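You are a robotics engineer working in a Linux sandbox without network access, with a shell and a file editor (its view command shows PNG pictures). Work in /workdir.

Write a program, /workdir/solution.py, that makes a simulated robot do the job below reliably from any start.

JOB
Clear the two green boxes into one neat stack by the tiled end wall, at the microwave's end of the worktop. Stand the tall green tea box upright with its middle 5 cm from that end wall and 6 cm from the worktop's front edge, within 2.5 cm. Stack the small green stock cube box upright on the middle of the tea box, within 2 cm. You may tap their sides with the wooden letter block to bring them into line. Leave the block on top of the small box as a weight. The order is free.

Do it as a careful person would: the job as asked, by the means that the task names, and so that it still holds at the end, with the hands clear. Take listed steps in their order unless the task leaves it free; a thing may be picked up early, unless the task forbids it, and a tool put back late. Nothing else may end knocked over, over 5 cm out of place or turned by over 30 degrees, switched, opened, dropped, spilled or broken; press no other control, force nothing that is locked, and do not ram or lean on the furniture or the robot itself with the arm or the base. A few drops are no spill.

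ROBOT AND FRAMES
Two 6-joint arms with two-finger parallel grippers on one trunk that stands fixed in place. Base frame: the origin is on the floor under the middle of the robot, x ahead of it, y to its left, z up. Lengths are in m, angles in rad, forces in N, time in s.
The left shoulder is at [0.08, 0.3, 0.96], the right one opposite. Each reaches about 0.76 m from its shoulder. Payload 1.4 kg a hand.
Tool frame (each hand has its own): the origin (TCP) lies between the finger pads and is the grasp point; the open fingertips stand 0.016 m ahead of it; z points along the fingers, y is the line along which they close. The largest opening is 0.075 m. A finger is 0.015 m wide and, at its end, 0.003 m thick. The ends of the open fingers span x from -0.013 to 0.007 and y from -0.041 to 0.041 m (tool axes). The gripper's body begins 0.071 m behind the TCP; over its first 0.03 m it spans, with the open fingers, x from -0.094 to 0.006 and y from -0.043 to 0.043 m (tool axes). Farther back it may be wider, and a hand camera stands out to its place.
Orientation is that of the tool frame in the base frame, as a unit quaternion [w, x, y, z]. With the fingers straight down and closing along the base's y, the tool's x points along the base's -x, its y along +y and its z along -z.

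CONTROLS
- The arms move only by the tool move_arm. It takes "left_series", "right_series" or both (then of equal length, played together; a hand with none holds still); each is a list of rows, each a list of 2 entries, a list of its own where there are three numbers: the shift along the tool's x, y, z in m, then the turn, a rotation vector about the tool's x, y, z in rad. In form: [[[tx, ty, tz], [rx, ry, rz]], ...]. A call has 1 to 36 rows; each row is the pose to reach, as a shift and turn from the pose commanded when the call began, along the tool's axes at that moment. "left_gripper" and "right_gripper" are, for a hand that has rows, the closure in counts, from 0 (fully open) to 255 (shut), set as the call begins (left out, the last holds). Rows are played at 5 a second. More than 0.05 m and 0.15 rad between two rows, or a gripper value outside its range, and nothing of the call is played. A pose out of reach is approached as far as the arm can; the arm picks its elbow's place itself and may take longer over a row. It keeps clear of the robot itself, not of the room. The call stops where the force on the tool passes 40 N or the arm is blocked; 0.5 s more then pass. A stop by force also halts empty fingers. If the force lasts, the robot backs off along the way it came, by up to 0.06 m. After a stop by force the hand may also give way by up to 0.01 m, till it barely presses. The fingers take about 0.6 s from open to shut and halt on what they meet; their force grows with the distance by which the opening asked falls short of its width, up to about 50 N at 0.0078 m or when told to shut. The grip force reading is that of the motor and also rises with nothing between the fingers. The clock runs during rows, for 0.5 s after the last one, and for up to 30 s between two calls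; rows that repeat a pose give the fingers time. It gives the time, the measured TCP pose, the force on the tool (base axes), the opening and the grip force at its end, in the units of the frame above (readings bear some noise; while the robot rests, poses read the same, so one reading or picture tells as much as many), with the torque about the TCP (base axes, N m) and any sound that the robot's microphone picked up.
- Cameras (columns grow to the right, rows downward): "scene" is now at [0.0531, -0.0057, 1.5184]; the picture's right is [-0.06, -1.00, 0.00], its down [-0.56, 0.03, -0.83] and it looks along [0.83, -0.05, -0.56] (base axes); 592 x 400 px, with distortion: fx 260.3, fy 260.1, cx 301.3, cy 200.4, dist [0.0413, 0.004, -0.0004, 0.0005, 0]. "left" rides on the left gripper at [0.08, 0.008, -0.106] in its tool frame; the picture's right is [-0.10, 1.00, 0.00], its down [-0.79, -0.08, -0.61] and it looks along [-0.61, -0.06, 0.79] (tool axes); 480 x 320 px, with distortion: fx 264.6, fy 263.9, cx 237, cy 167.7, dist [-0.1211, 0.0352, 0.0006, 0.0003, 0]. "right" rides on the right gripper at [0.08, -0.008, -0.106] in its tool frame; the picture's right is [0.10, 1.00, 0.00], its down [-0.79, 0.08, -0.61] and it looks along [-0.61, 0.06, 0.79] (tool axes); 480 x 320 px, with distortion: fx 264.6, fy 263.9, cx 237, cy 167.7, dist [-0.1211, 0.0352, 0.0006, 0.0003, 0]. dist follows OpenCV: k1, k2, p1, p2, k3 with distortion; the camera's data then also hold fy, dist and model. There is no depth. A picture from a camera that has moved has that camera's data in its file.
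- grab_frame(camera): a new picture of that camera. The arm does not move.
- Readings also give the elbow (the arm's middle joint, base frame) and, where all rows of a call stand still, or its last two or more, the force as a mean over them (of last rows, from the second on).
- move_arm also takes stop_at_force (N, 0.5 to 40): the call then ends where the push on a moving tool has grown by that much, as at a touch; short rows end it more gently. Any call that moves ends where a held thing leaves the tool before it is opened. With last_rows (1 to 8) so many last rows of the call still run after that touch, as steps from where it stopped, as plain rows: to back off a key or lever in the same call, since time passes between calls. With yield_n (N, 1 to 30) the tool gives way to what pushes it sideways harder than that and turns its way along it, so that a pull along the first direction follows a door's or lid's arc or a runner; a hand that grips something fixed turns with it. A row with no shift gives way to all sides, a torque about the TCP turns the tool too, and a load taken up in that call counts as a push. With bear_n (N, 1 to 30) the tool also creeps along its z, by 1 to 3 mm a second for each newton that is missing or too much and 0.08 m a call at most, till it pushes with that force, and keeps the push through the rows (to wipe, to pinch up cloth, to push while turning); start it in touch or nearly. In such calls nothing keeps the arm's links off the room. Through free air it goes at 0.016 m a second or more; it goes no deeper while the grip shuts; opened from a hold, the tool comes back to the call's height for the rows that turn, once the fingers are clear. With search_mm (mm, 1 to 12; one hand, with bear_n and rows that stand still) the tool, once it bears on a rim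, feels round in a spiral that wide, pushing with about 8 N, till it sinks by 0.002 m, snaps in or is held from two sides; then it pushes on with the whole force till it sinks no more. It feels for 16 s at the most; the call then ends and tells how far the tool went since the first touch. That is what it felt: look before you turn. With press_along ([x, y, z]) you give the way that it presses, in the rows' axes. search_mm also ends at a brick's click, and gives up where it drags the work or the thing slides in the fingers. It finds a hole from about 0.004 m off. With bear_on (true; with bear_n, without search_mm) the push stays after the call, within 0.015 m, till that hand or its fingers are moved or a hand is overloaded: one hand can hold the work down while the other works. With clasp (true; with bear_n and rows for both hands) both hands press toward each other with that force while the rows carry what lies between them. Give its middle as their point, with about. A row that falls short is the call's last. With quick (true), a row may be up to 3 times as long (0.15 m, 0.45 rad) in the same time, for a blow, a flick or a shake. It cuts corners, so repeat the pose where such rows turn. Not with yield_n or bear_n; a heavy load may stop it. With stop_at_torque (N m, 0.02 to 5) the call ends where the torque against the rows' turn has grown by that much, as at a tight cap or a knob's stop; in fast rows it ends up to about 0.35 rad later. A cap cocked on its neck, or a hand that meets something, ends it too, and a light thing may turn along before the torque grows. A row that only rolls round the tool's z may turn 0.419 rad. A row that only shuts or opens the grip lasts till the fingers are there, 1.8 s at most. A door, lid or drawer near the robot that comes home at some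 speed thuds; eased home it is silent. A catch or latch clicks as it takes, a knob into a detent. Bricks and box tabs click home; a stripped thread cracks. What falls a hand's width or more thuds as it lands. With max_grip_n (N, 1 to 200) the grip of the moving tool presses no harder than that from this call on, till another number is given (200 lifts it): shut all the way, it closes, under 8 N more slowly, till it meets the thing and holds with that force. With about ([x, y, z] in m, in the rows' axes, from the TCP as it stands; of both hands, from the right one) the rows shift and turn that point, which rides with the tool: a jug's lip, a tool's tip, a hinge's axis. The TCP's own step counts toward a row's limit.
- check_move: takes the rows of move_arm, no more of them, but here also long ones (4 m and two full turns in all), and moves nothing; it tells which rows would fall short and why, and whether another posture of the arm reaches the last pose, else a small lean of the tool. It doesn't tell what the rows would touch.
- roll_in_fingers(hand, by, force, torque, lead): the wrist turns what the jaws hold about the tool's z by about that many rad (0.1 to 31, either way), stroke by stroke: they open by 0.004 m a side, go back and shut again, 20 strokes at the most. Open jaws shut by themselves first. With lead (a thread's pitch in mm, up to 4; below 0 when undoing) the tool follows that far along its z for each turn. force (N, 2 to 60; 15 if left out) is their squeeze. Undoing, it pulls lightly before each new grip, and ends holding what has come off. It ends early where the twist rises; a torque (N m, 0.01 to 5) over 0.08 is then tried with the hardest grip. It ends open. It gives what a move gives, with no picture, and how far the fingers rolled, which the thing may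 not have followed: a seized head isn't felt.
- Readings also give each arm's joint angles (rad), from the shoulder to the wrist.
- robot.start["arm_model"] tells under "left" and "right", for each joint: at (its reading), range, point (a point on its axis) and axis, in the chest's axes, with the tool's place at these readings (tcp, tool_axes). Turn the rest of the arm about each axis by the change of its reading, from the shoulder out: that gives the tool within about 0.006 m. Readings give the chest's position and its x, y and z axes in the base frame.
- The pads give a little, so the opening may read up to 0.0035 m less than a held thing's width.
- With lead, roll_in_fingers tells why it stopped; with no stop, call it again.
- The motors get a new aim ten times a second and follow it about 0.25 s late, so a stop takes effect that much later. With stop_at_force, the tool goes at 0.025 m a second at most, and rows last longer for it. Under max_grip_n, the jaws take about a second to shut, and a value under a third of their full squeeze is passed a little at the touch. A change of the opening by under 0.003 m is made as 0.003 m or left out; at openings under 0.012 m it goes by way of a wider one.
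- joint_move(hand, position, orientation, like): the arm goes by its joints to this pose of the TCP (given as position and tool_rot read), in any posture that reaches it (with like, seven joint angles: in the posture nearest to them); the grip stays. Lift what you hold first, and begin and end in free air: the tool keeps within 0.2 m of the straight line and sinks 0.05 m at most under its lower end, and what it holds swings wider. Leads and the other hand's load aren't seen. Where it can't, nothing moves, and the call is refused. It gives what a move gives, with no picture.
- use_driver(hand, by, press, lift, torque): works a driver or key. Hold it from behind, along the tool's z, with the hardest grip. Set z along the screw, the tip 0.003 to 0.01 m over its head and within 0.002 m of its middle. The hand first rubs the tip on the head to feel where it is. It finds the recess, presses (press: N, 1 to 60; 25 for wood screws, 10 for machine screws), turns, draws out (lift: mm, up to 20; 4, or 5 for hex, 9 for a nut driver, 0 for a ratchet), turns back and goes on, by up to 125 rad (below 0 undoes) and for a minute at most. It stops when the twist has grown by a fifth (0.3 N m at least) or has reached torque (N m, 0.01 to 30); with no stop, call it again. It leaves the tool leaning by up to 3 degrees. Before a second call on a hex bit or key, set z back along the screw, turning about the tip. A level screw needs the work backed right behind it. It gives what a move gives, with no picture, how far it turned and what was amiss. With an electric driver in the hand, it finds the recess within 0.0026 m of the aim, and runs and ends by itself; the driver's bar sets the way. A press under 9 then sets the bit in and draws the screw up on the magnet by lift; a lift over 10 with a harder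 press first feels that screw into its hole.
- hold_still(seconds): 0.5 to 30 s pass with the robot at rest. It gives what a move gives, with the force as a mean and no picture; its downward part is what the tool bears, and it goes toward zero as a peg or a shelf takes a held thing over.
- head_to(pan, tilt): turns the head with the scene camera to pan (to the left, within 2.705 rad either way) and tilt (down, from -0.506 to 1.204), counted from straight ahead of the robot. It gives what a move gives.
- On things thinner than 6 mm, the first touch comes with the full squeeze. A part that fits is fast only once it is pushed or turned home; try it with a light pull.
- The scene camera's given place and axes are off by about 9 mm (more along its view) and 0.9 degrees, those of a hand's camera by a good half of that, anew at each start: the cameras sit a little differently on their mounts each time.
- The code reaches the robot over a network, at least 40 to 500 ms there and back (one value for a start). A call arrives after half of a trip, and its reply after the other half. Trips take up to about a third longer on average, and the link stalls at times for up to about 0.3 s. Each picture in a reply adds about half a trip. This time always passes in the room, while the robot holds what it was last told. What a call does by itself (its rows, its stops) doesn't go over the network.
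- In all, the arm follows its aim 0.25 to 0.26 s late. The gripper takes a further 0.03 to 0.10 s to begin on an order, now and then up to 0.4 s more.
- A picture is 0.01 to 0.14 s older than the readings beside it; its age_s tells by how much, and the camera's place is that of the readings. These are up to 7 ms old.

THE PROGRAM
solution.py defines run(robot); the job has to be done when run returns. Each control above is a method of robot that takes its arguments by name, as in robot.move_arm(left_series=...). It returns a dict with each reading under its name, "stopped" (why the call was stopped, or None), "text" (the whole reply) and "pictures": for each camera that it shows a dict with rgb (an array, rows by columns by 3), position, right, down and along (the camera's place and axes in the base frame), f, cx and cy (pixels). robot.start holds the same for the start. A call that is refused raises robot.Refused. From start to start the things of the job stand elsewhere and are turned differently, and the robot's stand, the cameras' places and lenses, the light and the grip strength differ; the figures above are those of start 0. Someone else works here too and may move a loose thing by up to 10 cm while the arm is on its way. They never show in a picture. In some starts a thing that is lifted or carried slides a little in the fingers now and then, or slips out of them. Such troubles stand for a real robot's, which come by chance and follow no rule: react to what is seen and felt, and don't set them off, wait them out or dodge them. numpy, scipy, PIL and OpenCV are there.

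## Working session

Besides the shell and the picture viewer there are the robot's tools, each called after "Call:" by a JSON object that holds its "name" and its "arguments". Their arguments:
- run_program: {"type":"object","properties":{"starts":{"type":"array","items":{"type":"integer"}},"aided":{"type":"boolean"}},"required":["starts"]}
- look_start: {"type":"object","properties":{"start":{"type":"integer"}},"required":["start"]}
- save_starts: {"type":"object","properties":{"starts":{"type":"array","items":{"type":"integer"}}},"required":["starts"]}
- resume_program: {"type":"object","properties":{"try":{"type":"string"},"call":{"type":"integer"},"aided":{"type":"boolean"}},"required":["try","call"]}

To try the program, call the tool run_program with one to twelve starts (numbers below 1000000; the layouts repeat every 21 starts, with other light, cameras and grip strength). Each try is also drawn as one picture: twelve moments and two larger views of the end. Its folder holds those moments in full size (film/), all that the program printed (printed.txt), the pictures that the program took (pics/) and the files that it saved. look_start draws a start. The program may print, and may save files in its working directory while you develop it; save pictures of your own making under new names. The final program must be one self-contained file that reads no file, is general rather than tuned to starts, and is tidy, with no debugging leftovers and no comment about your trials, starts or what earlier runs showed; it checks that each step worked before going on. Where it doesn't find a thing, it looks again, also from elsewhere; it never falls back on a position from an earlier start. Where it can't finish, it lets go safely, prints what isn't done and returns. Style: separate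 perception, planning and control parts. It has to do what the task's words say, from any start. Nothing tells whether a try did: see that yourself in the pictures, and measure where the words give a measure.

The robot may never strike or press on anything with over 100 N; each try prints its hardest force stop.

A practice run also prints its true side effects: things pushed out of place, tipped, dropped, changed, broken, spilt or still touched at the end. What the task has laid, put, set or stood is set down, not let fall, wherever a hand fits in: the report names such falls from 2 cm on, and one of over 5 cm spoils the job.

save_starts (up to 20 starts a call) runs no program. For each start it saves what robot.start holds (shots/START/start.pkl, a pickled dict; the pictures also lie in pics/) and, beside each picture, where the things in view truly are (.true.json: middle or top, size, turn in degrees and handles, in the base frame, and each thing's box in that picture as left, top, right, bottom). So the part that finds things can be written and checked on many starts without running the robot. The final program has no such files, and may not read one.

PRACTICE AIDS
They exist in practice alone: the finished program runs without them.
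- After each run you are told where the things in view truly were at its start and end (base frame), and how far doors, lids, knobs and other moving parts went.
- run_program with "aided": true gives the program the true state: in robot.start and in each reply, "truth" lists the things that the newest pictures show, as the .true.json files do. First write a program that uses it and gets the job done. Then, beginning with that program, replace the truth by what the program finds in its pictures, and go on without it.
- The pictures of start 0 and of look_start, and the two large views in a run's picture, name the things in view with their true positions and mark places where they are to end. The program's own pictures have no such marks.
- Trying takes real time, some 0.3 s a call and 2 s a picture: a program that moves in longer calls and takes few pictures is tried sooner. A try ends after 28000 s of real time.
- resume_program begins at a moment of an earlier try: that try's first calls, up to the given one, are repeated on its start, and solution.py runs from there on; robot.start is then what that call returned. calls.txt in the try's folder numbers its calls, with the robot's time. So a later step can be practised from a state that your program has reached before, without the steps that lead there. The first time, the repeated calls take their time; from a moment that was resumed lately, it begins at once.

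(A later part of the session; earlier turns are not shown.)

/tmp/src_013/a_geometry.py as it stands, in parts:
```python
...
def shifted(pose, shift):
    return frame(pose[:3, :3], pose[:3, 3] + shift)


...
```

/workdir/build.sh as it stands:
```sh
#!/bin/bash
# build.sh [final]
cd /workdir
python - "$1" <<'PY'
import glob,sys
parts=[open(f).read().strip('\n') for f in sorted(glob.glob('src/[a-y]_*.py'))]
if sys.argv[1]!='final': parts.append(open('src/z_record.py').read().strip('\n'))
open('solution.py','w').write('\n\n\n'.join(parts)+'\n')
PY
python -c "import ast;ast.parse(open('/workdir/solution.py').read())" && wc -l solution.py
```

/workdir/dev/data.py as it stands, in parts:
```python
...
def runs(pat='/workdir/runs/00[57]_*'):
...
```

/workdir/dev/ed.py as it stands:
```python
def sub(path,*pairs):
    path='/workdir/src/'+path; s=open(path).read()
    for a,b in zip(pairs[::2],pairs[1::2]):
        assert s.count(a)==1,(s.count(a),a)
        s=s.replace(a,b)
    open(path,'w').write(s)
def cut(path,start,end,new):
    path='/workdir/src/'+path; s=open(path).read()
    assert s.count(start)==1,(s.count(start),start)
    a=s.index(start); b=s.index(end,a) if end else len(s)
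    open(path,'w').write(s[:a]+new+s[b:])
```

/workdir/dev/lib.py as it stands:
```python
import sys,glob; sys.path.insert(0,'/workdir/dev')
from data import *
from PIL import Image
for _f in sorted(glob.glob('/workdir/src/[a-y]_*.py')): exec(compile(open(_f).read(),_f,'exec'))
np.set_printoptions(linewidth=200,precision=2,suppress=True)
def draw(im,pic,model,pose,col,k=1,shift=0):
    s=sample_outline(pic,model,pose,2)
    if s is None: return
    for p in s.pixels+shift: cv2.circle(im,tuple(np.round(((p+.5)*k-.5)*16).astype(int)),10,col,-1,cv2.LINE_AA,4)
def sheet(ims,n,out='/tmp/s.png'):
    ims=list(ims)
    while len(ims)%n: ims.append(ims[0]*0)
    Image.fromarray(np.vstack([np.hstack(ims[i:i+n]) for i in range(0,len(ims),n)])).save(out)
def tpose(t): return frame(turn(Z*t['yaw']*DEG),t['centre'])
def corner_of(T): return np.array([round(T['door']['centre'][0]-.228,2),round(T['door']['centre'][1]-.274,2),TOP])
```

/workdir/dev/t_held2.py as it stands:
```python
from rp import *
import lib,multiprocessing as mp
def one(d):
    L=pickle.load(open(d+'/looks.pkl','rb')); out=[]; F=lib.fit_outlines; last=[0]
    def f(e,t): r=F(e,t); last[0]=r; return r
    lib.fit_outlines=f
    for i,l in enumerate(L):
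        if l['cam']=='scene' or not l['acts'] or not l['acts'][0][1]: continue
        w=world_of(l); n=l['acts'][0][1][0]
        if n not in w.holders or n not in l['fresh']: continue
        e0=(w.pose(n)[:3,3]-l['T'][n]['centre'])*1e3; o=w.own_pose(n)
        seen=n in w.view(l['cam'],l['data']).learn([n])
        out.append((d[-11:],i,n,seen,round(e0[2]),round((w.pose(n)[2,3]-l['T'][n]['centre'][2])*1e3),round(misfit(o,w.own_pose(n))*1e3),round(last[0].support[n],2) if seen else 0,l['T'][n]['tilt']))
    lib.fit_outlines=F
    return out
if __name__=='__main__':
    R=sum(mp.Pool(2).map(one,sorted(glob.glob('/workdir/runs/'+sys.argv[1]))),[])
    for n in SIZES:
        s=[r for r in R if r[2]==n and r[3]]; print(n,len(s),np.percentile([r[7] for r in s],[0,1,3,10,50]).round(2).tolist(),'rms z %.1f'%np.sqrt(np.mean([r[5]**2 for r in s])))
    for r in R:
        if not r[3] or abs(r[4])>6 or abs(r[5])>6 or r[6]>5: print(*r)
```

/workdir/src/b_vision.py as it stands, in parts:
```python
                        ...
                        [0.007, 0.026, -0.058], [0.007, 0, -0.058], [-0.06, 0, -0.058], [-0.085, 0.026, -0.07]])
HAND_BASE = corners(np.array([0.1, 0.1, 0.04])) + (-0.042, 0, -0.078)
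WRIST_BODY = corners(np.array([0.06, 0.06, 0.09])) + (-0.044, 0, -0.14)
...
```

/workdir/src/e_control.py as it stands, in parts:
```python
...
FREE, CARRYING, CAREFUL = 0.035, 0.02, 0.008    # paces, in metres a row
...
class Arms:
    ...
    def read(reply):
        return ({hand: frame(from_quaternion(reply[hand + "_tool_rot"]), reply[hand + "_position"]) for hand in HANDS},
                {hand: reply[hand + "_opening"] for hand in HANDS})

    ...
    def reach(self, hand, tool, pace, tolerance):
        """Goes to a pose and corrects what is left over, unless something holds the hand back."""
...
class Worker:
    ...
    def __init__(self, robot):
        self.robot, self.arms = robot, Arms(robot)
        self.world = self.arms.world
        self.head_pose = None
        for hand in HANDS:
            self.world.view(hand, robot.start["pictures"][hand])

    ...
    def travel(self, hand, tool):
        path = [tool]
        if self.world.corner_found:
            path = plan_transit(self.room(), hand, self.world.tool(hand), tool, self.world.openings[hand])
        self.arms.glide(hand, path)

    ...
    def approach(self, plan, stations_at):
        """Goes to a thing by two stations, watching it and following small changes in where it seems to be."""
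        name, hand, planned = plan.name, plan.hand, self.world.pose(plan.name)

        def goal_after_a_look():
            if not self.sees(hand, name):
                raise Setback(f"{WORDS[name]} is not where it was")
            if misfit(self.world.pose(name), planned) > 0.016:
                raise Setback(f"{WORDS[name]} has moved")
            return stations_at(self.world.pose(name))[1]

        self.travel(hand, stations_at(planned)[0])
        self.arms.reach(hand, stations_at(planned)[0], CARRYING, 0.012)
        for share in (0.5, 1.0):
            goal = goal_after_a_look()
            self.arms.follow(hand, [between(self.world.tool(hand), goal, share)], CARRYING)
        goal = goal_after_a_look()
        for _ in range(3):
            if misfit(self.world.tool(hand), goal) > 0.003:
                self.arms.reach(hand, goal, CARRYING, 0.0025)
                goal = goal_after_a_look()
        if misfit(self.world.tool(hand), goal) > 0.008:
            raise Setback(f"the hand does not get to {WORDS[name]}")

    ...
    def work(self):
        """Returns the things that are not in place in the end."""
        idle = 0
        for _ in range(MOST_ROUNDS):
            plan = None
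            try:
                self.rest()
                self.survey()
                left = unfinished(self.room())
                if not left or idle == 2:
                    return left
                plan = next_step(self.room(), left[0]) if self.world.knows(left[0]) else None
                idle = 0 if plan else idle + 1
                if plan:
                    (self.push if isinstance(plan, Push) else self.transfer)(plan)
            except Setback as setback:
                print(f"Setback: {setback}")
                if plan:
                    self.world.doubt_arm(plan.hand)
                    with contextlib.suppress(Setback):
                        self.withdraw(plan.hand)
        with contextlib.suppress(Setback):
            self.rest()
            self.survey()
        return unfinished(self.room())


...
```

```bash
cd /workdir && sed -i 's/HAND_BASE = corners(np.array(\[0.1, 0.1, 0.04\])) + (-0.042, 0, -0.078)/HAND_BASE = corners(np.array([0.1, 0.1, 0.04])) + (-0.042, 0, -0.083)/' src/b_vision.py && ./build.sh && cd dev && python3 t_held2.py '01[123]_*' ; cat t_cal.py | head -30
```

```text
1794 solution.py
tea 116 [0.68, 0.68, 0.72, 0.95, 1.0] rms z 2.4
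stock 167 [0.65, 0.66, 0.67, 0.72, 1.0] rms z 1.2
block 196 [0.61, 0.65, 0.68, 0.86, 1.0] rms z 1.3
/011_start1 62 tea False -8 -9 0 0 3
/011_start2 26 tea False -2 -2 0 0 1
/011_start5 71 tea True -14 -15 0 0.71 1
/011_start6 56 tea True 15 0 15 1.0 0
/011_start6 58 tea True 9 -6 15 1.0 1
/012_start1 16 block True 14 2 15 0.84 17
/012_start1 26 tea True 7 0 7 1.0 1
/012_start1 27 tea True 7 0 7 1.0 0
/012_start1 29 tea True 4 -3 7 1.0 1
/012_start1 49 block True 17 0 22 0.97 1
/012_start1 50 block True 17 0 22 1.0 1
012_start10 49 stock True 2 -2 6 0.96 2
/012_start7 12 stock True 7 0 8 1.0 1
/012_start7 13 stock True 20 2 18 0.75 0
013_start13 33 tea True 16 3 12 1.0 1
013_start13 34 tea True 13 2 13 1.0 1
013_start15 43 tea True 16 1 16 1.0 0
013_start15 51 stock True 9 -1 10 0.93 0
013_start20 54 stock True 5 -2 7 1.0 1
013_start20 70 block True 15 -2 20 1.0 7
013_start20 71 block True 15 -2 20 1.0 7
/013_start7 51 tea True 6 -1 7 1.0 1
/013_start7 64 stock True 13 -1 15 1.0 1
/013_start7 81 block True 16 1 21 1.0 1
/013_start7 82 block True 16 1 21 1.0 1
from rp import *
import sys
def cal(w,hand,data):
    picture=Picture(data); w.mounts.setdefault(hand, inverse(w.readings[hand])@picture.given_pose)
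    w.estimate.reset(hand + " mount", [0.003, 0.003, 0.007] + [0.5 * DEG] * 3)
    F=globals()['fit_outlines']; out=[]
    import lib
    def f(*a): r=F(*a); out.append(r); return r
    lib.fit_outlines=f; w.calibrated=set(); w.calibrate_mount(hand,picture,w.openings[hand]); lib.fit_outlines=F
    r=out[-1]; return '%s %s sup %.2f sur %.0f'%('ok ' if hand in w.calibrated else 'BAD',np.round(w.estimate.get(hand+' mount',r.state)*1e3).astype(int),r.support['fingers'],r.surprise)
if __name__=='__main__':
  for d in sorted(glob.glob('/workdir/runs/01[01]_*')):
    L=looks(d.split('/')[-1]); print(d[-11:])
    for hand in HANDS:
        ls=[(i,l) for i,l in enumerate(L) if l['cam']==hand and hand not in l['state']['holders'].values()]
        for i,l in ls[:3]: w=world_of(l); print('  ',hand,i,'%.0f'%(w.openings[hand]*1e3),cal(w,hand,l['data']))
```

```bash
cd /workdir && python3 - <<'EOF'
import sys; sys.path.insert(0,'dev')
from ed import *
sub('e_control.py','''        self.travel(hand, stations_at(planned)[0])
        self.arms.reach(hand, stations_at(planned)[0], CARRYING, 0.012)
''','''        lookout = shifted(stations_at(planned)[0], (self.setbacks_in_a_row % 3) * np.array([-0.015, 0, 0.015]))
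        self.travel(hand, lookout)
        self.arms.reach(hand, lookout, CARRYING, 0.012)
''','''        self.head_pose = None
''','''        self.head_pose, self.setbacks_in_a_row = None, 0
''','''                    (self.push if isinstance(plan, Push) else self.transfer)(plan)
            except Setback as setback:
                print(f"Setback: {setback}")
''','''                    (self.push if isinstance(plan, Push) else self.transfer)(plan)
                self.setbacks_in_a_row = 0
            except Setback as setback:
                print(f"Setback: {setback}")
                self.setbacks_in_a_row += 1
''')
EOF
./build.sh; cat > dev/res.py <<'EOF'
"""Final state of the runs with that prefix, from the traces of aided runs."""
import sys,glob,re,pickle
for d in sorted(glob.glob('/workdir/runs/%s_*'%sys.argv[1])):
    t=open(d+'/trace.txt').read(); print(d[-12:],len(re.findall('SETBACK',t)),[l for l in t.splitlines() if ' END ' in l][0][:150])
EOF
```

```text
1797 solution.py
```

Call:
{"name": "run_program", "arguments": {"starts": [40,41,42,43,44,45,46,47,48,49,50,51], "aided": true}}

```text
start 40: the program ran to its end; ended at 352 s after 281 calls; force stops 0; side effects: none; picture: runs/014_start40/film.png
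truly, at the start (base frame, m): box of peppermint tea middle [0.632, 0.055, 0.975], turned -86.0 degrees; worktop over the washer top [0.831, 0.154, 0.91], turned -180.0 degrees; box of stock cubes middle [0.564, -0.35, 0.94], turned -180.0 degrees; letter block a middle [0.595, -0.081, 0.93], turned 51.0 degrees; washing machine power button middle [0.478, 0.314, 0.787], slid to -0.0 (shut 0.0, open 0.003); washing machine start button middle [0.478, 0.279, 0.745], slid to -0.0 (shut 0.0, open 0.003); washing machine programme dial middle [0.471, 0.521, 0.765], turned to 0.0 degrees (shut 0.0, open 240.0); stop button middle [0.732, -0.459, 0.953], slid to -0.0 (shut 0.0, open 0.002); door middle [0.748, -0.266, 1.043], turned to 0.0 degrees (shut 0.0, open 100.0); start button middle [0.732, -0.503, 0.953], slid to -0.0 (shut 0.0, open 0.002); time dial middle [0.723, -0.481, 1.048], turned to 0.0 degrees (shut 0.0, open 330.0); back door handle middle [0.411, -0.692, 1.07], turned to -0.0 degrees (shut 0.0, open 40.0); washing machine detergent drawer middle [0.544, 0.693, 0.757], slid to 0.0 (shut 0.0, open 0.16)
truly, at the end (base frame, m): box of peppermint tea middle [0.578, -0.48, 0.975], turned -16.0 degrees; worktop over the washer top [0.831, 0.154, 0.91], turned -180.0 degrees; box of stock cubes middle [0.568, -0.478, 1.07], turned 168.0 degrees; letter block a middle [0.563, -0.477, 1.12], turned -9.0 degrees; washing machine power button middle [0.478, 0.314, 0.787], slid to -0.0 (shut 0.0, open 0.003); washing machine start button middle [0.478, 0.279, 0.745], slid to -0.0 (shut 0.0, open 0.003); back door handle middle [0.411, -0.692, 1.07], turned to -0.0 degrees (shut 0.0, open 40.0); back door thumb-turn middle [0.45, -0.71, 0.95], turned to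 90.0 degrees (shut 90.0, open 0.0); stop button middle [0.732, -0.459, 0.953], slid to -0.0 (shut 0.0, open 0.002)
truly, parts that move: washing machine power button slides from 0 (shut) to 3 (open) mm: -0 at the start, -0 to -0 on the way, -0 at the end; washing machine start button slides from 0 (shut) to 3 (open) mm: -0 at the start, -0 to -0 on the way, -0 at the end; washing machine programme dial turns from 0 (shut) to 240 (open) degrees: 0 at the start, 0 to 0 on the way, 0 at the end; stop button slides from 0 (shut) to 2 (open) mm: -0 at the start, -0 to -0 on the way, -0 at the end; door turns from 0 (shut) to 100 (open) degrees: 0 at the start, 0 to 0 on the way, 0 at the end; start button slides from 0 (shut) to 2 (open) mm: -0 at the start, -0 to -0 on the way, -0 at the end; time dial turns from 0 (shut) to 330 (open) degrees: 0 at the start, 0 to 0 on the way, 0 at the end; back door handle turns from 0 (shut) to 40 (open) degrees: -0 at the start, -0 to -0 on the way, -0 at the end
Setback: the stock cube box has moved
Setback: the stock cube box has slid in the fingers
Setback: the letter block is not where it was
Setback: the letter block has moved
Setback: the letter block has slid in the fingers
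Setback: the tea box has moved
Done: the stack stands, with the block on top.

start 41: the program ran to its end; ended at 333 s after 240 calls; force stops 0; side effects: none; picture: runs/014_start41/film.png
truly, at the start (base frame, m): box of peppermint tea middle [0.615, 0.082, 0.975], turned -2.0 degrees; worktop over the washer top [0.831, 0.154, 0.91], turned -180.0 degrees; letter block a middle [0.579, -0.142, 0.93], turned -55.0 degrees; washing machine power button middle [0.478, 0.314, 0.787], slid to -0.0 (shut 0.0, open 0.003); washing machine start button middle [0.478, 0.279, 0.745], slid to -0.0 (shut 0.0, open 0.003); washing machine programme dial middle [0.471, 0.521, 0.765], turned to 0.0 degrees (shut 0.0, open 240.0); stop button middle [0.732, -0.459, 0.953], slid to -0.0 (shut 0.0, open 0.002); door middle [0.748, -0.266, 1.043], turned to 0.0 degrees (shut 0.0, open 100.0); start button middle [0.732, -0.503, 0.953], slid to -0.0 (shut 0.0, open 0.002); time dial middle [0.723, -0.481, 1.048], turned to 0.0 degrees (shut 0.0, open 330.0); back door thumb-turn middle [0.45, -0.71, 0.95], turned to 90.0 degrees (shut 90.0, open 0.0); back door handle middle [0.411, -0.692, 1.07], turned to -0.0 degrees (shut 0.0, open 40.0); washing machine detergent drawer middle [0.544, 0.693, 0.757], slid to 0.0 (shut 0.0, open 0.16)
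truly, at the end (base frame, m): box of peppermint tea middle [0.585, -0.483, 0.975], turned -15.0 degrees; worktop over the washer top [0.831, 0.154, 0.91], turned -180.0 degrees; box of stock cubes middle [0.583, -0.486, 1.07], turned 165.0 degrees; letter block a middle [0.579, -0.484, 1.12], turned -101.0 degrees; washing machine power button middle [0.478, 0.314, 0.787], slid to -0.0 (shut 0.0, open 0.003); washing machine start button middle [0.478, 0.279, 0.745], slid to -0.0 (shut 0.0, open 0.003); back door handle middle [0.411, -0.692, 1.07], turned to -0.0 degrees (shut 0.0, open 40.0); back door thumb-turn middle [0.45, -0.71, 0.95], turned to 90.0 degrees (shut 90.0, open 0.0); stop button middle [0.732, -0.459, 0.953], slid to -0.0 (shut 0.0, open 0.002); time dial middle [0.723, -0.481, 1.048], turned to 0.0 degrees (shut 0.0, open 330.0); door middle [0.748, -0.266, 1.043], turned to 0.0 degrees (shut 0.0, open 100.0)
truly, parts that move: washing machine power button slides from 0 (shut) to 3 (open) mm: -0 at the start, -0 to -0 on the way, -0 at the end; washing machine start button slides from 0 (shut) to 3 (open) mm: -0 at the start, -0 to -0 on the way, -0 at the end; washing machine programme dial turns from 0 (shut) to 240 (open) degrees: 0 at the start, 0 to 0 on the way, 0 at the end; stop button slides from 0 (shut) to 2 (open) mm: -0 at the start, -0 to -0 on the way, -0 at the end; door turns from 0 (shut) to 100 (open) degrees: 0 at the start, 0 to 0 on the way, 0 at the end; start button slides from 0 (shut) to 2 (open) mm: -0 at the start, -0 to -0 on the way, -0 at the end; time dial turns from 0 (shut) to 330 (open) degrees: 0 at the start, 0 to 0 on the way, 0 at the end; back door thumb-turn turns from 90 (shut) to 0 (open) degrees: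 90 at the start, 90 to 90 on the way, 90 at the end
Done: the stack stands, with the block on top.

start 42: the program ran to its end; ended at 319 s after 227 calls; force stops 0; side effects: none; picture: runs/014_start42/film.png
truly, at the start (base frame, m): box of peppermint tea middle [0.638, 0.079, 0.975], turned -100.0 degrees; worktop over the washer top [0.831, 0.154, 0.91], turned -180.0 degrees; box of stock cubes middle [0.576, -0.312, 0.94], turned -180.0 degrees; letter block a middle [0.605, -0.135, 0.93], turned -53.0 degrees; washing machine power button middle [0.478, 0.314, 0.787], slid to -0.0 (shut 0.0, open 0.003); washing machine start button middle [0.478, 0.279, 0.745], slid to -0.0 (shut 0.0, open 0.003); washing machine programme dial middle [0.471, 0.521, 0.765], turned to 0.0 degrees (shut 0.0, open 240.0); stop button middle [0.732, -0.459, 0.953], slid to -0.0 (shut 0.0, open 0.002); door middle [0.748, -0.266, 1.043], turned to 0.0 degrees (shut 0.0, open 100.0); start button middle [0.732, -0.503, 0.953], slid to -0.0 (shut 0.0, open 0.002); time dial middle [0.723, -0.481, 1.048], turned to 0.0 degrees (shut 0.0, open 330.0); back door handle middle [0.411, -0.692, 1.07], turned to -0.0 degrees (shut 0.0, open 40.0); washing machine detergent drawer middle [0.544, 0.693, 0.757], slid to 0.0 (shut 0.0, open 0.16)
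truly, at the end (base frame, m): box of peppermint tea middle [0.583, -0.488, 0.975], turned -15.0 degrees; worktop over the washer top [0.831, 0.154, 0.91], turned -180.0 degrees; box of stock cubes middle [0.58, -0.491, 1.07], turned 166.0 degrees; letter block a middle [0.575, -0.491, 1.12], turned -103.0 degrees; washing machine power button middle [0.478, 0.314, 0.787], slid to -0.0 (shut 0.0, open 0.003); washing machine start button middle [0.478, 0.279, 0.745], slid to -0.0 (shut 0.0, open 0.003); back door handle middle [0.411, -0.692, 1.07], turned to -0.0 degrees (shut 0.0, open 40.0); back door thumb-turn middle [0.45, -0.71, 0.95], turned to 90.0 degrees (shut 90.0, open 0.0); stop button middle [0.732, -0.459, 0.953], slid to -0.0 (shut 0.0, open 0.002)
truly, parts that move: washing machine power button slides from 0 (shut) to 3 (open) mm: -0 at the start, -0 to -0 on the way, -0 at the end; washing machine start button slides from 0 (shut) to 3 (open) mm: -0 at the start, -0 to -0 on the way, -0 at the end; washing machine programme dial turns from 0 (shut) to 240 (open) degrees: 0 at the start, 0 to 0 on the way, 0 at the end; stop button slides from 0 (shut) to 2 (open) mm: -0 at the start, -0 to -0 on the way, -0 at the end; door turns from 0 (shut) to 100 (open) degrees: 0 at the start, 0 to 0 on the way, 0 at the end; start button slides from 0 (shut) to 2 (open) mm: -0 at the start, -0 to -0 on the way, -0 at the end; time dial turns from 0 (shut) to 330 (open) degrees: 0 at the start, 0 to 0 on the way, 0 at the end; back door handle turns from 0 (shut) to 40 (open) degrees: -0 at the start, -0 to -0 on the way, -0 at the end
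Done: the stack stands, with the block on top.

start 43: the program ran to its end; ended at 259 s after 213 calls; force stops 0; side effects: none; picture: runs/014_start43/film.png
truly, at the start (base frame, m): box of peppermint tea middle [0.651, 0.034, 0.975], turned -175.0 degrees; worktop over the washer top [0.831, 0.154, 0.91], turned -180.0 degrees; box of stock cubes middle [0.582, -0.416, 0.94], turned -180.0 degrees; letter block a middle [0.583, -0.169, 0.93], turned 61.0 degrees; washing machine power button middle [0.478, 0.314, 0.787], slid to -0.0 (shut 0.0, open 0.003); washing machine start button middle [0.478, 0.279, 0.745], slid to -0.0 (shut 0.0, open 0.003); washing machine programme dial middle [0.471, 0.521, 0.765], turned to 0.0 degrees (shut 0.0, open 240.0); stop button middle [0.732, -0.459, 0.953], slid to -0.0 (shut 0.0, open 0.002); door middle [0.748, -0.266, 1.043], turned to 0.0 degrees (shut 0.0, open 100.0); time dial middle [0.723, -0.481, 1.048], turned to 0.0 degrees (shut 0.0, open 330.0); back door thumb-turn middle [0.45, -0.71, 0.95], turned to 90.0 degrees (shut 90.0, open 0.0); back door handle middle [0.411, -0.692, 1.07], turned to -0.0 degrees (shut 0.0, open 40.0)
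truly, at the end (base frame, m): box of peppermint tea middle [0.584, -0.478, 0.975], turned 165.0 degrees; worktop over the washer top [0.831, 0.154, 0.91], turned -180.0 degrees; box of stock cubes middle [0.581, -0.477, 1.07], turned 166.0 degrees; letter block a middle [0.578, -0.476, 1.12], turned 78.0 degrees; washing machine power button middle [0.478, 0.314, 0.787], slid to -0.0 (shut 0.0, open 0.003); washing machine start button middle [0.478, 0.279, 0.745], slid to -0.0 (shut 0.0, open 0.003); washing machine programme dial middle [0.471, 0.521, 0.765], turned to 0.0 degrees (shut 0.0, open 240.0); back door handle middle [0.411, -0.692, 1.07], turned to -0.0 degrees (shut 0.0, open 40.0); back door thumb-turn middle [0.45, -0.71, 0.95], turned to 90.0 degrees (shut 90.0, open 0.0); stop button middle [0.732, -0.459, 0.953], slid to -0.0 (shut 0.0, open 0.002); time dial middle [0.723, -0.481, 1.048], turned to 0.0 degrees (shut 0.0, open 330.0); door middle [0.748, -0.266, 1.043], turned to 0.0 degrees (shut 0.0, open 100.0)
truly, parts that move: washing machine power button slides from 0 (shut) to 3 (open) mm: -0 at the start, -0 to -0 on the way, -0 at the end; washing machine start button slides from 0 (shut) to 3 (open) mm: -0 at the start, -0 to -0 on the way, -0 at the end; washing machine programme dial turns from 0 (shut) to 240 (open) degrees: 0 at the start, 0 to 0 on the way, 0 at the end; stop button slides from 0 (shut) to 2 (open) mm: -0 at the start, -0 to -0 on the way, -0 at the end; door turns from 0 (shut) to 100 (open) degrees: 0 at the start, 0 to 0 on the way, 0 at the end; time dial turns from 0 (shut) to 330 (open) degrees: 0 at the start, 0 to 0 on the way, 0 at the end; back door thumb-turn turns from 90 (shut) to 0 (open) degrees: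 90 at the start, 90 to 90 on the way, 90 at the end; back door handle turns from 0 (shut) to 40 (open) degrees: -0 at the start, -0 to -0 on the way, -0 at the end
Done: the stack stands, with the block on top.

start 44: the program ran to its end; ended at 288 s after 199 calls; force stops 0; side effects: none; picture: runs/014_start44/film.png
truly, at the start (base frame, m): box of peppermint tea middle [0.583, 0.033, 0.975], turned 180.0 degrees; worktop over the washer top [0.781, 0.154, 0.91], turned -180.0 degrees; letter block a middle [0.542, -0.173, 0.93], turned -117.0 degrees; washing machine power button middle [0.428, 0.314, 0.787], slid to -0.0 (shut 0.0, open 0.003); washing machine start button middle [0.428, 0.279, 0.745], slid to -0.0 (shut 0.0, open 0.003); washing machine programme dial middle [0.421, 0.521, 0.765], turned to 0.0 degrees (shut 0.0, open 240.0); door middle [0.698, -0.266, 1.043], turned to 0.0 degrees (shut 0.0, open 100.0); time dial middle [0.673, -0.481, 1.048], turned to 0.0 degrees (shut 0.0, open 330.0); back door thumb-turn middle [0.4, -0.71, 0.95], turned to 90.0 degrees (shut 90.0, open 0.0); washing machine detergent drawer middle [0.494, 0.693, 0.757], slid to 0.0 (shut 0.0, open 0.16); back door handle middle [0.361, -0.692, 1.07], turned to -0.0 degrees (shut 0.0, open 40.0)
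truly, at the end (base frame, m): box of peppermint tea middle [0.533, -0.481, 0.975], turned 165.0 degrees; worktop over the washer top [0.781, 0.154, 0.91], turned -180.0 degrees; box of stock cubes middle [0.53, -0.483, 1.07], turned 165.0 degrees; letter block a middle [0.526, -0.482, 1.12], turned -102.0 degrees; washing machine power button middle [0.428, 0.314, 0.787], slid to -0.0 (shut 0.0, open 0.003); washing machine start button middle [0.428, 0.279, 0.745], slid to -0.0 (shut 0.0, open 0.003); washing machine programme dial middle [0.421, 0.521, 0.765], turned to 0.0 degrees (shut 0.0, open 240.0); back door handle middle [0.361, -0.692, 1.07], turned to -0.0 degrees (shut 0.0, open 40.0); back door thumb-turn middle [0.4, -0.71, 0.95], turned to 90.0 degrees (shut 90.0, open 0.0); stop button middle [0.682, -0.459, 0.953], slid to -0.0 (shut 0.0, open 0.002); time dial middle [0.673, -0.481, 1.048], turned to 0.0 degrees (shut 0.0, open 330.0); door middle [0.698, -0.266, 1.043], turned to 0.0 degrees (shut 0.0, open 100.0); start button middle [0.682, -0.503, 0.953], slid to -0.0 (shut 0.0, open 0.002)
truly, parts that move: washing machine power button slides from 0 (shut) to 3 (open) mm: -0 at the start, -0 to -0 on the way, -0 at the end; washing machine start button slides from 0 (shut) to 3 (open) mm: -0 at the start, -0 to -0 on the way, -0 at the end; washing machine programme dial turns from 0 (shut) to 240 (open) degrees: 0 at the start, 0 to 0 on the way, 0 at the end; door turns from 0 (shut) to 100 (open) degrees: 0 at the start, 0 to 0 on the way, 0 at the end; time dial turns from 0 (shut) to 330 (open) degrees: 0 at the start, 0 to 0 on the way, 0 at the end; back door thumb-turn turns from 90 (shut) to 0 (open) degrees: 90 at the start, 90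 to 90 on the way, 90 at the end; washing machine detergent drawer slides from 0 (shut) to 160 (open) mm: 0 at the start, 0 to 0 on the way, 0 at the end; back door handle turns from 0 (shut) to 40 (open) degrees: -0 at the start, -0 to -0 on the way, -0 at the end
Done: the stack stands, with the block on top.

start 45: the program ran to its end; ended at 216 s after 169 calls; force stops 0; side effects: none; picture: runs/014_start45/film.png
truly, at the start (base frame, m): box of peppermint tea middle [0.608, 0.115, 0.975], turned 9.0 degrees; worktop over the washer top [0.781, 0.204, 0.91], turned -180.0 degrees; box of stock cubes middle [0.584, -0.312, 0.94], turned -180.0 degrees; letter block a middle [0.541, -0.047, 0.93], turned -81.0 degrees; washing machine power button middle [0.428, 0.364, 0.787], slid to -0.0 (shut 0.0, open 0.003); washing machine start button middle [0.428, 0.329, 0.745], slid to -0.0 (shut 0.0, open 0.003); washing machine programme dial middle [0.421, 0.571, 0.765], turned to 0.0 degrees (shut 0.0, open 240.0); time dial middle [0.673, -0.431, 1.048], turned to 0.0 degrees (shut 0.0, open 330.0); door middle [0.698, -0.216, 1.043], turned to 0.0 degrees (shut 0.0, open 100.0); back door thumb-turn middle [0.4, -0.66, 0.95], turned to 90.0 degrees (shut 90.0, open 0.0); back door handle middle [0.361, -0.642, 1.07], turned to -0.0 degrees (shut 0.0, open 40.0)
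truly, at the end (base frame, m): box of peppermint tea middle [0.536, -0.432, 0.975], turned -15.0 degrees; worktop over the washer top [0.781, 0.204, 0.91], turned -180.0 degrees; box of stock cubes middle [0.532, -0.434, 1.07], turned 167.0 degrees; letter block a middle [0.527, -0.434, 1.12], turned -101.0 degrees; washing machine power button middle [0.428, 0.364, 0.787], slid to -0.0 (shut 0.0, open 0.003); washing machine start button middle [0.428, 0.329, 0.745], slid to -0.0 (shut 0.0, open 0.003); washing machine programme dial middle [0.421, 0.571, 0.765], turned to 0.0 degrees (shut 0.0, open 240.0); back door handle middle [0.361, -0.642, 1.07], turned to -0.0 degrees (shut 0.0, open 40.0); back door thumb-turn middle [0.4, -0.66, 0.95], turned to 90.0 degrees (shut 90.0, open 0.0); stop button middle [0.682, -0.409, 0.953], slid to -0.0 (shut 0.0, open 0.002); time dial middle [0.673, -0.431, 1.048], turned to 0.0 degrees (shut 0.0, open 330.0); start button middle [0.682, -0.453, 0.953], slid to -0.0 (shut 0.0, open 0.002); door middle [0.698, -0.216, 1.043], turned to 0.0 degrees (shut 0.0, open 100.0)
truly, parts that move: washing machine power button slides from 0 (shut) to 3 (open) mm: -0 at the start, -0 to -0 on the way, -0 at the end; washing machine start button slides from 0 (shut) to 3 (open) mm: -0 at the start, -0 to -0 on the way, -0 at the end; washing machine programme dial turns from 0 (shut) to 240 (open) degrees: 0 at the start, 0 to 0 on the way, 0 at the end; time dial turns from 0 (shut) to 330 (open) degrees: 0 at the start, 0 to 0 on the way, 0 at the end; door turns from 0 (shut) to 100 (open) degrees: 0 at the start, 0 to 0 on the way, 0 at the end; back door thumb-turn turns from 90 (shut) to 0 (open) degrees: 90 at the start,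 90 to 90 on the way, 90 at the end; back door handle turns from 0 (shut) to 40 (open) degrees: -0 at the start, -0 to -0 on the way, -0 at the end; stop button slides from 0 (shut) to 2 (open) mm: -0 at the start, -0 to -0 on the way, -0 at the end
Setback: the stock cube box is not where it was
Setback: the letter block has slid in the fingers
Done: the stack stands, with the block on top.

start 46: the program ran to its end; ended at 272 s after 216 calls; force stops 0; side effects: none; picture: runs/014_start46/film.png
truly, at the start (base frame, m): box of peppermint tea middle [0.633, 0.151, 0.975], turned 175.0 degrees; worktop over the washer top [0.831, 0.154, 0.91], turned -180.0 degrees; box of stock cubes middle [0.582, -0.391, 0.94], turned -180.0 degrees; letter block a middle [0.603, -0.084, 0.93], turned 163.0 degrees; washing machine power button middle [0.478, 0.314, 0.787], slid to -0.0 (shut 0.0, open 0.003); washing machine start button middle [0.478, 0.279, 0.745], slid to -0.0 (shut 0.0, open 0.003); washing machine programme dial middle [0.471, 0.521, 0.765], turned to 0.0 degrees (shut 0.0, open 240.0); stop button middle [0.732, -0.459, 0.953], slid to -0.0 (shut 0.0, open 0.002); door middle [0.748, -0.266, 1.043], turned to 0.0 degrees (shut 0.0, open 100.0); start button middle [0.732, -0.503, 0.953], slid to -0.0 (shut 0.0, open 0.002); time dial middle [0.723, -0.481, 1.048], turned to 0.0 degrees (shut 0.0, open 330.0); back door handle middle [0.411, -0.692, 1.07], turned to -0.0 degrees (shut 0.0, open 40.0); washing machine detergent drawer middle [0.544, 0.693, 0.757], slid to 0.0 (shut 0.0, open 0.16)
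truly, at the end (base frame, m): box of peppermint tea middle [0.584, -0.485, 0.975], turned 164.0 degrees; worktop over the washer top [0.831, 0.154, 0.91], turned -180.0 degrees; box of stock cubes middle [0.58, -0.488, 1.07], turned 165.0 degrees; letter block a middle [0.573, -0.49, 1.12], turned 167.0 degrees; washing machine power button middle [0.478, 0.314, 0.787], slid to -0.0 (shut 0.0, open 0.003); washing machine start button middle [0.478, 0.279, 0.745], slid to -0.0 (shut 0.0, open 0.003); back door handle middle [0.411, -0.692, 1.07], turned to -0.0 degrees (shut 0.0, open 40.0); back door thumb-turn middle [0.45, -0.71, 0.95], turned to 90.0 degrees (shut 90.0, open 0.0); stop button middle [0.732, -0.459, 0.953], slid to -0.0 (shut 0.0, open 0.002); time dial middle [0.723, -0.481, 1.048], turned to 0.0 degrees (shut 0.0, open 330.0)
truly, parts that move: washing machine power button slides from 0 (shut) to 3 (open) mm: -0 at the start, -0 to -0 on the way, -0 at the end; washing machine start button slides from 0 (shut) to 3 (open) mm: -0 at the start, -0 to -0 on the way, -0 at the end; washing machine programme dial turns from 0 (shut) to 240 (open) degrees: 0 at the start, 0 to 0 on the way, 0 at the end; stop button slides from 0 (shut) to 2 (open) mm: -0 at the start, -0 to -0 on the way, -0 at the end; door turns from 0 (shut) to 100 (open) degrees: 0 at the start, 0 to 0 on the way, 0 at the end; start button slides from 0 (shut) to 2 (open) mm: -0 at the start, -0 to -0 on the way, -0 at the end; time dial turns from 0 (shut) to 330 (open) degrees: 0 at the start, 0 to 0 on the way, 0 at the end; back door handle turns from 0 (shut) to 40 (open) degrees: -0 at the start, -0 to -0 on the way, -0 at the end
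Setback: the tea box has slid in the fingers
Done: the stack stands, with the block on top.

start 47: the program ran to its end; ended at 349 s after 288 calls; force stops 0; side effects: none; picture: runs/014_start47/film.png
truly, at the start (base frame, m): box of peppermint tea middle [0.658, 0.073, 0.975], turned 98.0 degrees; worktop over the washer top [0.831, 0.154, 0.91], turned -180.0 degrees; box of stock cubes middle [0.567, -0.33, 0.94], turned -180.0 degrees; letter block a middle [0.626, -0.095, 0.93], turned -164.0 degrees; washing machine power button middle [0.478, 0.314, 0.787], slid to -0.0 (shut 0.0, open 0.003); washing machine start button middle [0.478, 0.279, 0.745], slid to -0.0 (shut 0.0, open 0.003); washing machine programme dial middle [0.471, 0.521, 0.765], turned to 0.0 degrees (shut 0.0, open 240.0); stop button middle [0.732, -0.459, 0.953], slid to -0.0 (shut 0.0, open 0.002); door middle [0.748, -0.266, 1.043], turned to 0.0 degrees (shut 0.0, open 100.0); start button middle [0.732, -0.503, 0.953], slid to -0.0 (shut 0.0, open 0.002); time dial middle [0.723, -0.481, 1.048], turned to 0.0 degrees (shut 0.0, open 330.0); washing machine detergent drawer middle [0.544, 0.693, 0.757], slid to 0.0 (shut 0.0, open 0.16)
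truly, at the end (base frame, m): box of peppermint tea middle [0.588, -0.485, 0.975], turned 166.0 degrees; worktop over the washer top [0.831, 0.154, 0.91], turned -180.0 degrees; box of stock cubes middle [0.585, -0.486, 1.07], turned 167.0 degrees; letter block a middle [0.58, -0.484, 1.12], turned 170.0 degrees; washing machine power button middle [0.478, 0.314, 0.787], slid to -0.0 (shut 0.0, open 0.003); washing machine start button middle [0.478, 0.279, 0.745], slid to -0.0 (shut 0.0, open 0.003); back door handle middle [0.411, -0.692, 1.07], turned to -0.0 degrees (shut 0.0, open 40.0); back door thumb-turn middle [0.45, -0.71, 0.95], turned to 90.0 degrees (shut 90.0, open 0.0); stop button middle [0.732, -0.459, 0.953], slid to -0.0 (shut 0.0, open 0.002); door middle [0.748, -0.266, 1.043], turned to 0.0 degrees (shut 0.0, open 100.0); time dial middle [0.723, -0.481, 1.048], turned to 0.0 degrees (shut 0.0, open 330.0)
truly, parts that move: washing machine power button slides from 0 (shut) to 3 (open) mm: -0 at the start, -0 to -0 on the way, -0 at the end; washing machine start button slides from 0 (shut) to 3 (open) mm: -0 at the start, -0 to -0 on the way, -0 at the end; washing machine programme dial turns from 0 (shut) to 240 (open) degrees: 0 at the start, 0 to 0 on the way, 0 at the end; stop button slides from 0 (shut) to 2 (open) mm: -0 at the start, -0 to -0 on the way, -0 at the end; door turns from 0 (shut) to 100 (open) degrees: 0 at the start, 0 to 0 on the way, 0 at the end; start button slides from 0 (shut) to 2 (open) mm: -0 at the start, -0 to -0 on the way, -0 at the end; time dial turns from 0 (shut) to 330 (open) degrees: 0 at the start, 0 to 0 on the way, 0 at the end; washing machine detergent drawer slides from 0 (shut) to 160 (open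) mm: 0 at the start, 0 to 0 on the way, 0 at the end
Done: the stack stands, with the block on top.

start 48: the program ran to its end; ended at 302 s after 245 calls; force stops 0; side effects: none; picture: runs/014_start48/film.png
truly, at the start (base frame, m): box of peppermint tea middle [0.61, 0.056, 0.975], turned -85.0 degrees; worktop over the washer top [0.781, 0.204, 0.91], turned -180.0 degrees; box of stock cubes middle [0.522, -0.228, 0.94], turned -180.0 degrees; letter block a middle [0.583, -0.087, 0.93], turned -50.0 degrees; washing machine power button middle [0.428, 0.364, 0.787], slid to -0.0 (shut 0.0, open 0.003); washing machine start button middle [0.428, 0.329, 0.745], slid to -0.0 (shut 0.0, open 0.003); washing machine programme dial middle [0.421, 0.571, 0.765], turned to 0.0 degrees (shut 0.0, open 240.0); back door handle middle [0.361, -0.642, 1.07], turned to -0.0 degrees (shut 0.0, open 40.0); stop button middle [0.682, -0.409, 0.953], slid to -0.0 (shut 0.0, open 0.002); start button middle [0.682, -0.453, 0.953], slid to -0.0 (shut 0.0, open 0.002); time dial middle [0.673, -0.431, 1.048], turned to 0.0 degrees (shut 0.0, open 330.0); door middle [0.698, -0.216, 1.043], turned to 0.0 degrees (shut 0.0, open 100.0)
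truly, at the end (base frame, m): box of peppermint tea middle [0.533, -0.433, 0.975], turned -15.0 degrees; worktop over the washer top [0.781, 0.204, 0.91], turned -180.0 degrees; box of stock cubes middle [0.528, -0.434, 1.07], turned 166.0 degrees; letter block a middle [0.523, -0.434, 1.12], turned -103.0 degrees; washing machine power button middle [0.428, 0.364, 0.787], slid to -0.0 (shut 0.0, open 0.003); washing machine start button middle [0.428, 0.329, 0.745], slid to -0.0 (shut 0.0, open 0.003); back door handle middle [0.361, -0.642, 1.07], turned to -0.0 degrees (shut 0.0, open 40.0); back door thumb-turn middle [0.4, -0.66, 0.95], turned to 90.0 degrees (shut 90.0, open 0.0); stop button middle [0.682, -0.409, 0.953], slid to -0.0 (shut 0.0, open 0.002); time dial middle [0.673, -0.431, 1.048], turned to 0.0 degrees (shut 0.0, open 330.0); start button middle [0.682, -0.453, 0.953], slid to -0.0 (shut 0.0, open 0.002); door middle [0.698, -0.216, 1.043], turned to 0.0 degrees (shut 0.0, open 100.0); back door middle [0.083, -0.716, 0.993], turned to 0.0 degrees (shut 0.0, open 80.0)
truly, parts that move: washing machine power button slides from 0 (shut) to 3 (open) mm: -0 at the start, -0 to -0 on the way, -0 at the end; washing machine start button slides from 0 (shut) to 3 (open) mm: -0 at the start, -0 to -0 on the way, -0 at the end; washing machine programme dial turns from 0 (shut) to 240 (open) degrees: 0 at the start, 0 to 0 on the way, 0 at the end; back door handle turns from 0 (shut) to 40 (open) degrees: -0 at the start, -0 to -0 on the way, -0 at the end; stop button slides from 0 (shut) to 2 (open) mm: -0 at the start, -0 to -0 on the way, -0 at the end; start button slides from 0 (shut) to 2 (open) mm: -0 at the start, -0 to -0 on the way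, -0 at the end; time dial turns from 0 (shut) to 330 (open) degrees: 0 at the start, 0 to 0 on the way, 0 at the end; door turns from 0 (shut) to 100 (open) degrees: 0 at the start, 0 to 0 on the way, 0 at the end
Setback: the tea box is not where it was
Done: the stack stands, with the block on top.

start 49: the program ran to its end; ended at 365 s after 235 calls; force stops 0; side effects: none; picture: runs/014_start49/film.png
truly, at the start (base frame, m): box of peppermint tea middle [0.637, 0.097, 0.975], turned -86.0 degrees; box of stock cubes middle [0.604, -0.274, 0.94], turned -180.0 degrees; letter block a middle [0.602, -0.111, 0.93], turned 2.0 degrees; washing machine power button middle [0.478, 0.314, 0.787], slid to -0.0 (shut 0.0, open 0.003); washing machine start button middle [0.478, 0.279, 0.745], slid to -0.0 (shut 0.0, open 0.003); washing machine programme dial middle [0.471, 0.521, 0.765], turned to 0.0 degrees (shut 0.0, open 240.0); stop button middle [0.732, -0.459, 0.953], slid to -0.0 (shut 0.0, open 0.002); door middle [0.748, -0.266, 1.043], turned to 0.0 degrees (shut 0.0, open 100.0); start button middle [0.732, -0.503, 0.953], slid to -0.0 (shut 0.0, open 0.002); time dial middle [0.723, -0.481, 1.048], turned to 0.0 degrees (shut 0.0, open 330.0); back door handle middle [0.411, -0.692, 1.07], turned to -0.0 degrees (shut 0.0, open 40.0); washing machine detergent drawer middle [0.544, 0.693, 0.757], slid to 0.0 (shut 0.0, open 0.16)
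truly, at the end (base frame, m): box of peppermint tea middle [0.587, -0.489, 0.975], turned -16.0 degrees; worktop over the washer top [0.831, 0.154, 0.91], turned -180.0 degrees; box of stock cubes middle [0.582, -0.492, 1.07], turned 164.0 degrees; letter block a middle [0.574, -0.494, 1.12], turned -14.0 degrees; washing machine power button middle [0.478, 0.314, 0.787], slid to -0.0 (shut 0.0, open 0.003); washing machine start button middle [0.478, 0.279, 0.745], slid to -0.0 (shut 0.0, open 0.003); back door handle middle [0.411, -0.692, 1.07], turned to -0.0 degrees (shut 0.0, open 40.0); back door thumb-turn middle [0.45, -0.71, 0.95], turned to 90.0 degrees (shut 90.0, open 0.0); stop button middle [0.732, -0.459, 0.953], slid to -0.0 (shut 0.0, open 0.002)
truly, parts that move: washing machine power button slides from 0 (shut) to 3 (open) mm: -0 at the start, -0 to -0 on the way, -0 at the end; washing machine start button slides from 0 (shut) to 3 (open) mm: -0 at the start, -0 to -0 on the way, -0 at the end; washing machine programme dial turns from 0 (shut) to 240 (open) degrees: 0 at the start, 0 to 0 on the way, 0 at the end; stop button slides from 0 (shut) to 2 (open) mm: -0 at the start, -0 to -0 on the way, -0 at the end; door turns from 0 (shut) to 100 (open) degrees: 0 at the start, 0 to 0 on the way, 0 at the end; start button slides from 0 (shut) to 2 (open) mm: -0 at the start, -0 to -0 on the way, -0 at the end; time dial turns from 0 (shut) to 330 (open) degrees: 0 at the start, 0 to 0 on the way, 0 at the end; back door handle turns from 0 (shut) to 40 (open) degrees: -0 at the start, -0 to -0 on the way, -0 at the end
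Done: the stack stands, with the block on top.

start 50: the program ran to its end; ended at 373 s after 237 calls; force stops 0; side effects: none; picture: runs/014_start50/film.png
truly, at the start (base frame, m): box of peppermint tea middle [0.617, 0.03, 0.975], turned 89.0 degrees; worktop over the washer top [0.831, 0.154, 0.91], turned -180.0 degrees; box of stock cubes middle [0.654, -0.196, 0.94], turned -180.0 degrees; letter block a middle [0.586, -0.068, 0.93], turned 99.0 degrees; washing machine power button middle [0.478, 0.314, 0.787], slid to -0.0 (shut 0.0, open 0.003); washing machine start button middle [0.478, 0.279, 0.745], slid to -0.0 (shut 0.0, open 0.003); washing machine programme dial middle [0.471, 0.521, 0.765], turned to 0.0 degrees (shut 0.0, open 240.0); stop button middle [0.732, -0.459, 0.953], slid to -0.0 (shut 0.0, open 0.002); door middle [0.748, -0.266, 1.043], turned to 0.0 degrees (shut 0.0, open 100.0); start button middle [0.732, -0.503, 0.953], slid to -0.0 (shut 0.0, open 0.002); time dial middle [0.723, -0.481, 1.048], turned to 0.0 degrees (shut 0.0, open 330.0); back door thumb-turn middle [0.45, -0.71, 0.95], turned to 90.0 degrees (shut 90.0, open 0.0); back door handle middle [0.411, -0.692, 1.07], turned to -0.0 degrees (shut 0.0, open 40.0); washing machine detergent drawer middle [0.544, 0.693, 0.757], slid to 0.0 (shut 0.0, open 0.16)
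truly, at the end (base frame, m): box of peppermint tea middle [0.583, -0.481, 0.975], turned 165.0 degrees; worktop over the washer top [0.831, 0.154, 0.91], turned -180.0 degrees; box of stock cubes middle [0.578, -0.484, 1.07], turned 165.0 degrees; letter block a middle [0.572, -0.483, 1.12], turned 78.0 degrees; washing machine power button middle [0.478, 0.314, 0.787], slid to -0.0 (shut 0.0, open 0.003); washing machine start button middle [0.478, 0.279, 0.745], slid to -0.0 (shut 0.0, open 0.003); back door handle middle [0.411, -0.692, 1.07], turned to -0.0 degrees (shut 0.0, open 40.0); back door thumb-turn middle [0.45, -0.71, 0.95], turned to 90.0 degrees (shut 90.0, open 0.0); stop button middle [0.732, -0.459, 0.953], slid to -0.0 (shut 0.0, open 0.002); time dial middle [0.723, -0.481, 1.048], turned to 0.0 degrees (shut 0.0, open 330.0); door middle [0.748, -0.266, 1.043], turned to 0.0 degrees (shut 0.0, open 100.0)
truly, parts that move: washing machine power button slides from 0 (shut) to 3 (open) mm: -0 at the start, -0 to -0 on the way, -0 at the end; washing machine start button slides from 0 (shut) to 3 (open) mm: -0 at the start, -0 to -0 on the way, -0 at the end; washing machine programme dial turns from 0 (shut) to 240 (open) degrees: 0 at the start, 0 to 0 on the way, 0 at the end; stop button slides from 0 (shut) to 2 (open) mm: -0 at the start, -0 to -0 on the way, -0 at the end; door turns from 0 (shut) to 100 (open) degrees: 0 at the start, 0 to 0 on the way, 0 at the end; start button slides from 0 (shut) to 2 (open) mm: -0 at the start, -0 to -0 on the way, -0 at the end; time dial turns from 0 (shut) to 330 (open) degrees: 0 at the start, 0 to 0 on the way, 0 at the end; back door thumb-turn turns from 90 (shut) to 0 (open) degrees: 90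 at the start, 90 to 90 on the way, 90 at the end
Done: the stack stands, with the block on top.

start 51: the program ran to its end; ended at 300 s after 251 calls; force stops 0; side effects: none; picture: runs/014_start51/film.png
truly, at the start (base frame, m): box of peppermint tea middle [0.597, 0.092, 0.975], turned -180.0 degrees; box of stock cubes middle [0.543, -0.285, 0.94], turned -180.0 degrees; letter block a middle [0.553, -0.14, 0.93], turned 116.0 degrees; washing machine power button middle [0.428, 0.314, 0.787], slid to -0.0 (shut 0.0, open 0.003); washing machine start button middle [0.428, 0.279, 0.745], slid to -0.0 (shut 0.0, open 0.003); washing machine programme dial middle [0.421, 0.521, 0.765], turned to 0.0 degrees (shut 0.0, open 240.0); door middle [0.698, -0.266, 1.043], turned to 0.0 degrees (shut 0.0, open 100.0); time dial middle [0.673, -0.481, 1.048], turned to 0.0 degrees (shut 0.0, open 330.0); back door thumb-turn middle [0.4, -0.71, 0.95], turned to 90.0 degrees (shut 90.0, open 0.0); back door handle middle [0.361, -0.692, 1.07], turned to -0.0 degrees (shut 0.0, open 40.0)
truly, at the end (base frame, m): box of peppermint tea middle [0.534, -0.485, 0.975], turned 165.0 degrees; worktop over the washer top [0.781, 0.154, 0.91], turned -180.0 degrees; box of stock cubes middle [0.532, -0.486, 1.07], turned 166.0 degrees; letter block a middle [0.53, -0.487, 1.12], turned 77.0 degrees; washing machine power button middle [0.428, 0.314, 0.787], slid to -0.0 (shut 0.0, open 0.003); washing machine start button middle [0.428, 0.279, 0.745], slid to -0.0 (shut 0.0, open 0.003); washing machine programme dial middle [0.421, 0.521, 0.765], turned to 0.0 degrees (shut 0.0, open 240.0); back door handle middle [0.361, -0.692, 1.07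], turned to -0.0 degrees (shut 0.0, open 40.0); stop button middle [0.682, -0.459, 0.953], slid to -0.0 (shut 0.0, open 0.002); door middle [0.698, -0.266, 1.043], turned to 0.0 degrees (shut 0.0, open 100.0); back door thumb-turn middle [0.4, -0.71, 0.95], turned to 90.0 degrees (shut 90.0, open 0.0); time dial middle [0.673, -0.481, 1.048], turned to 0.0 degrees (shut 0.0, open 330.0); start button middle [0.682, -0.503, 0.953], slid to -0.0 (shut 0.0, open 0.002)
truly, parts that move: washing machine power button slides from 0 (shut) to 3 (open) mm: -0 at the start, -0 to -0 on the way, -0 at the end; washing machine start button slides from 0 (shut) to 3 (open) mm: -0 at the start, -0 to -0 on the way, -0 at the end; washing machine programme dial turns from 0 (shut) to 240 (open) degrees: 0 at the start, 0 to 0 on the way, 0 at the end; door turns from 0 (shut) to 100 (open) degrees: 0 at the start, 0 to 0 on the way, 0 at the end; time dial turns from 0 (shut) to 330 (open) degrees: 0 at the start, 0 to 0 on the way, 0 at the end; back door thumb-turn turns from 90 (shut) to 0 (open) degrees: 90 at the start, 90 to 90 on the way, 90 at the end; back door handle turns from 0 (shut) to 40 (open) degrees: -0 at the start, -0 to -0 on the way, -0 at the end; stop button slides from 0 (shut) to 2 (open) mm: -0 at the start, -0 to -0 on the way, -0 at the end
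Setback: the tea box has slid in the fingers
Setback: the letter block has slid in the fingers
Done: the stack stands, with the block on top.
```

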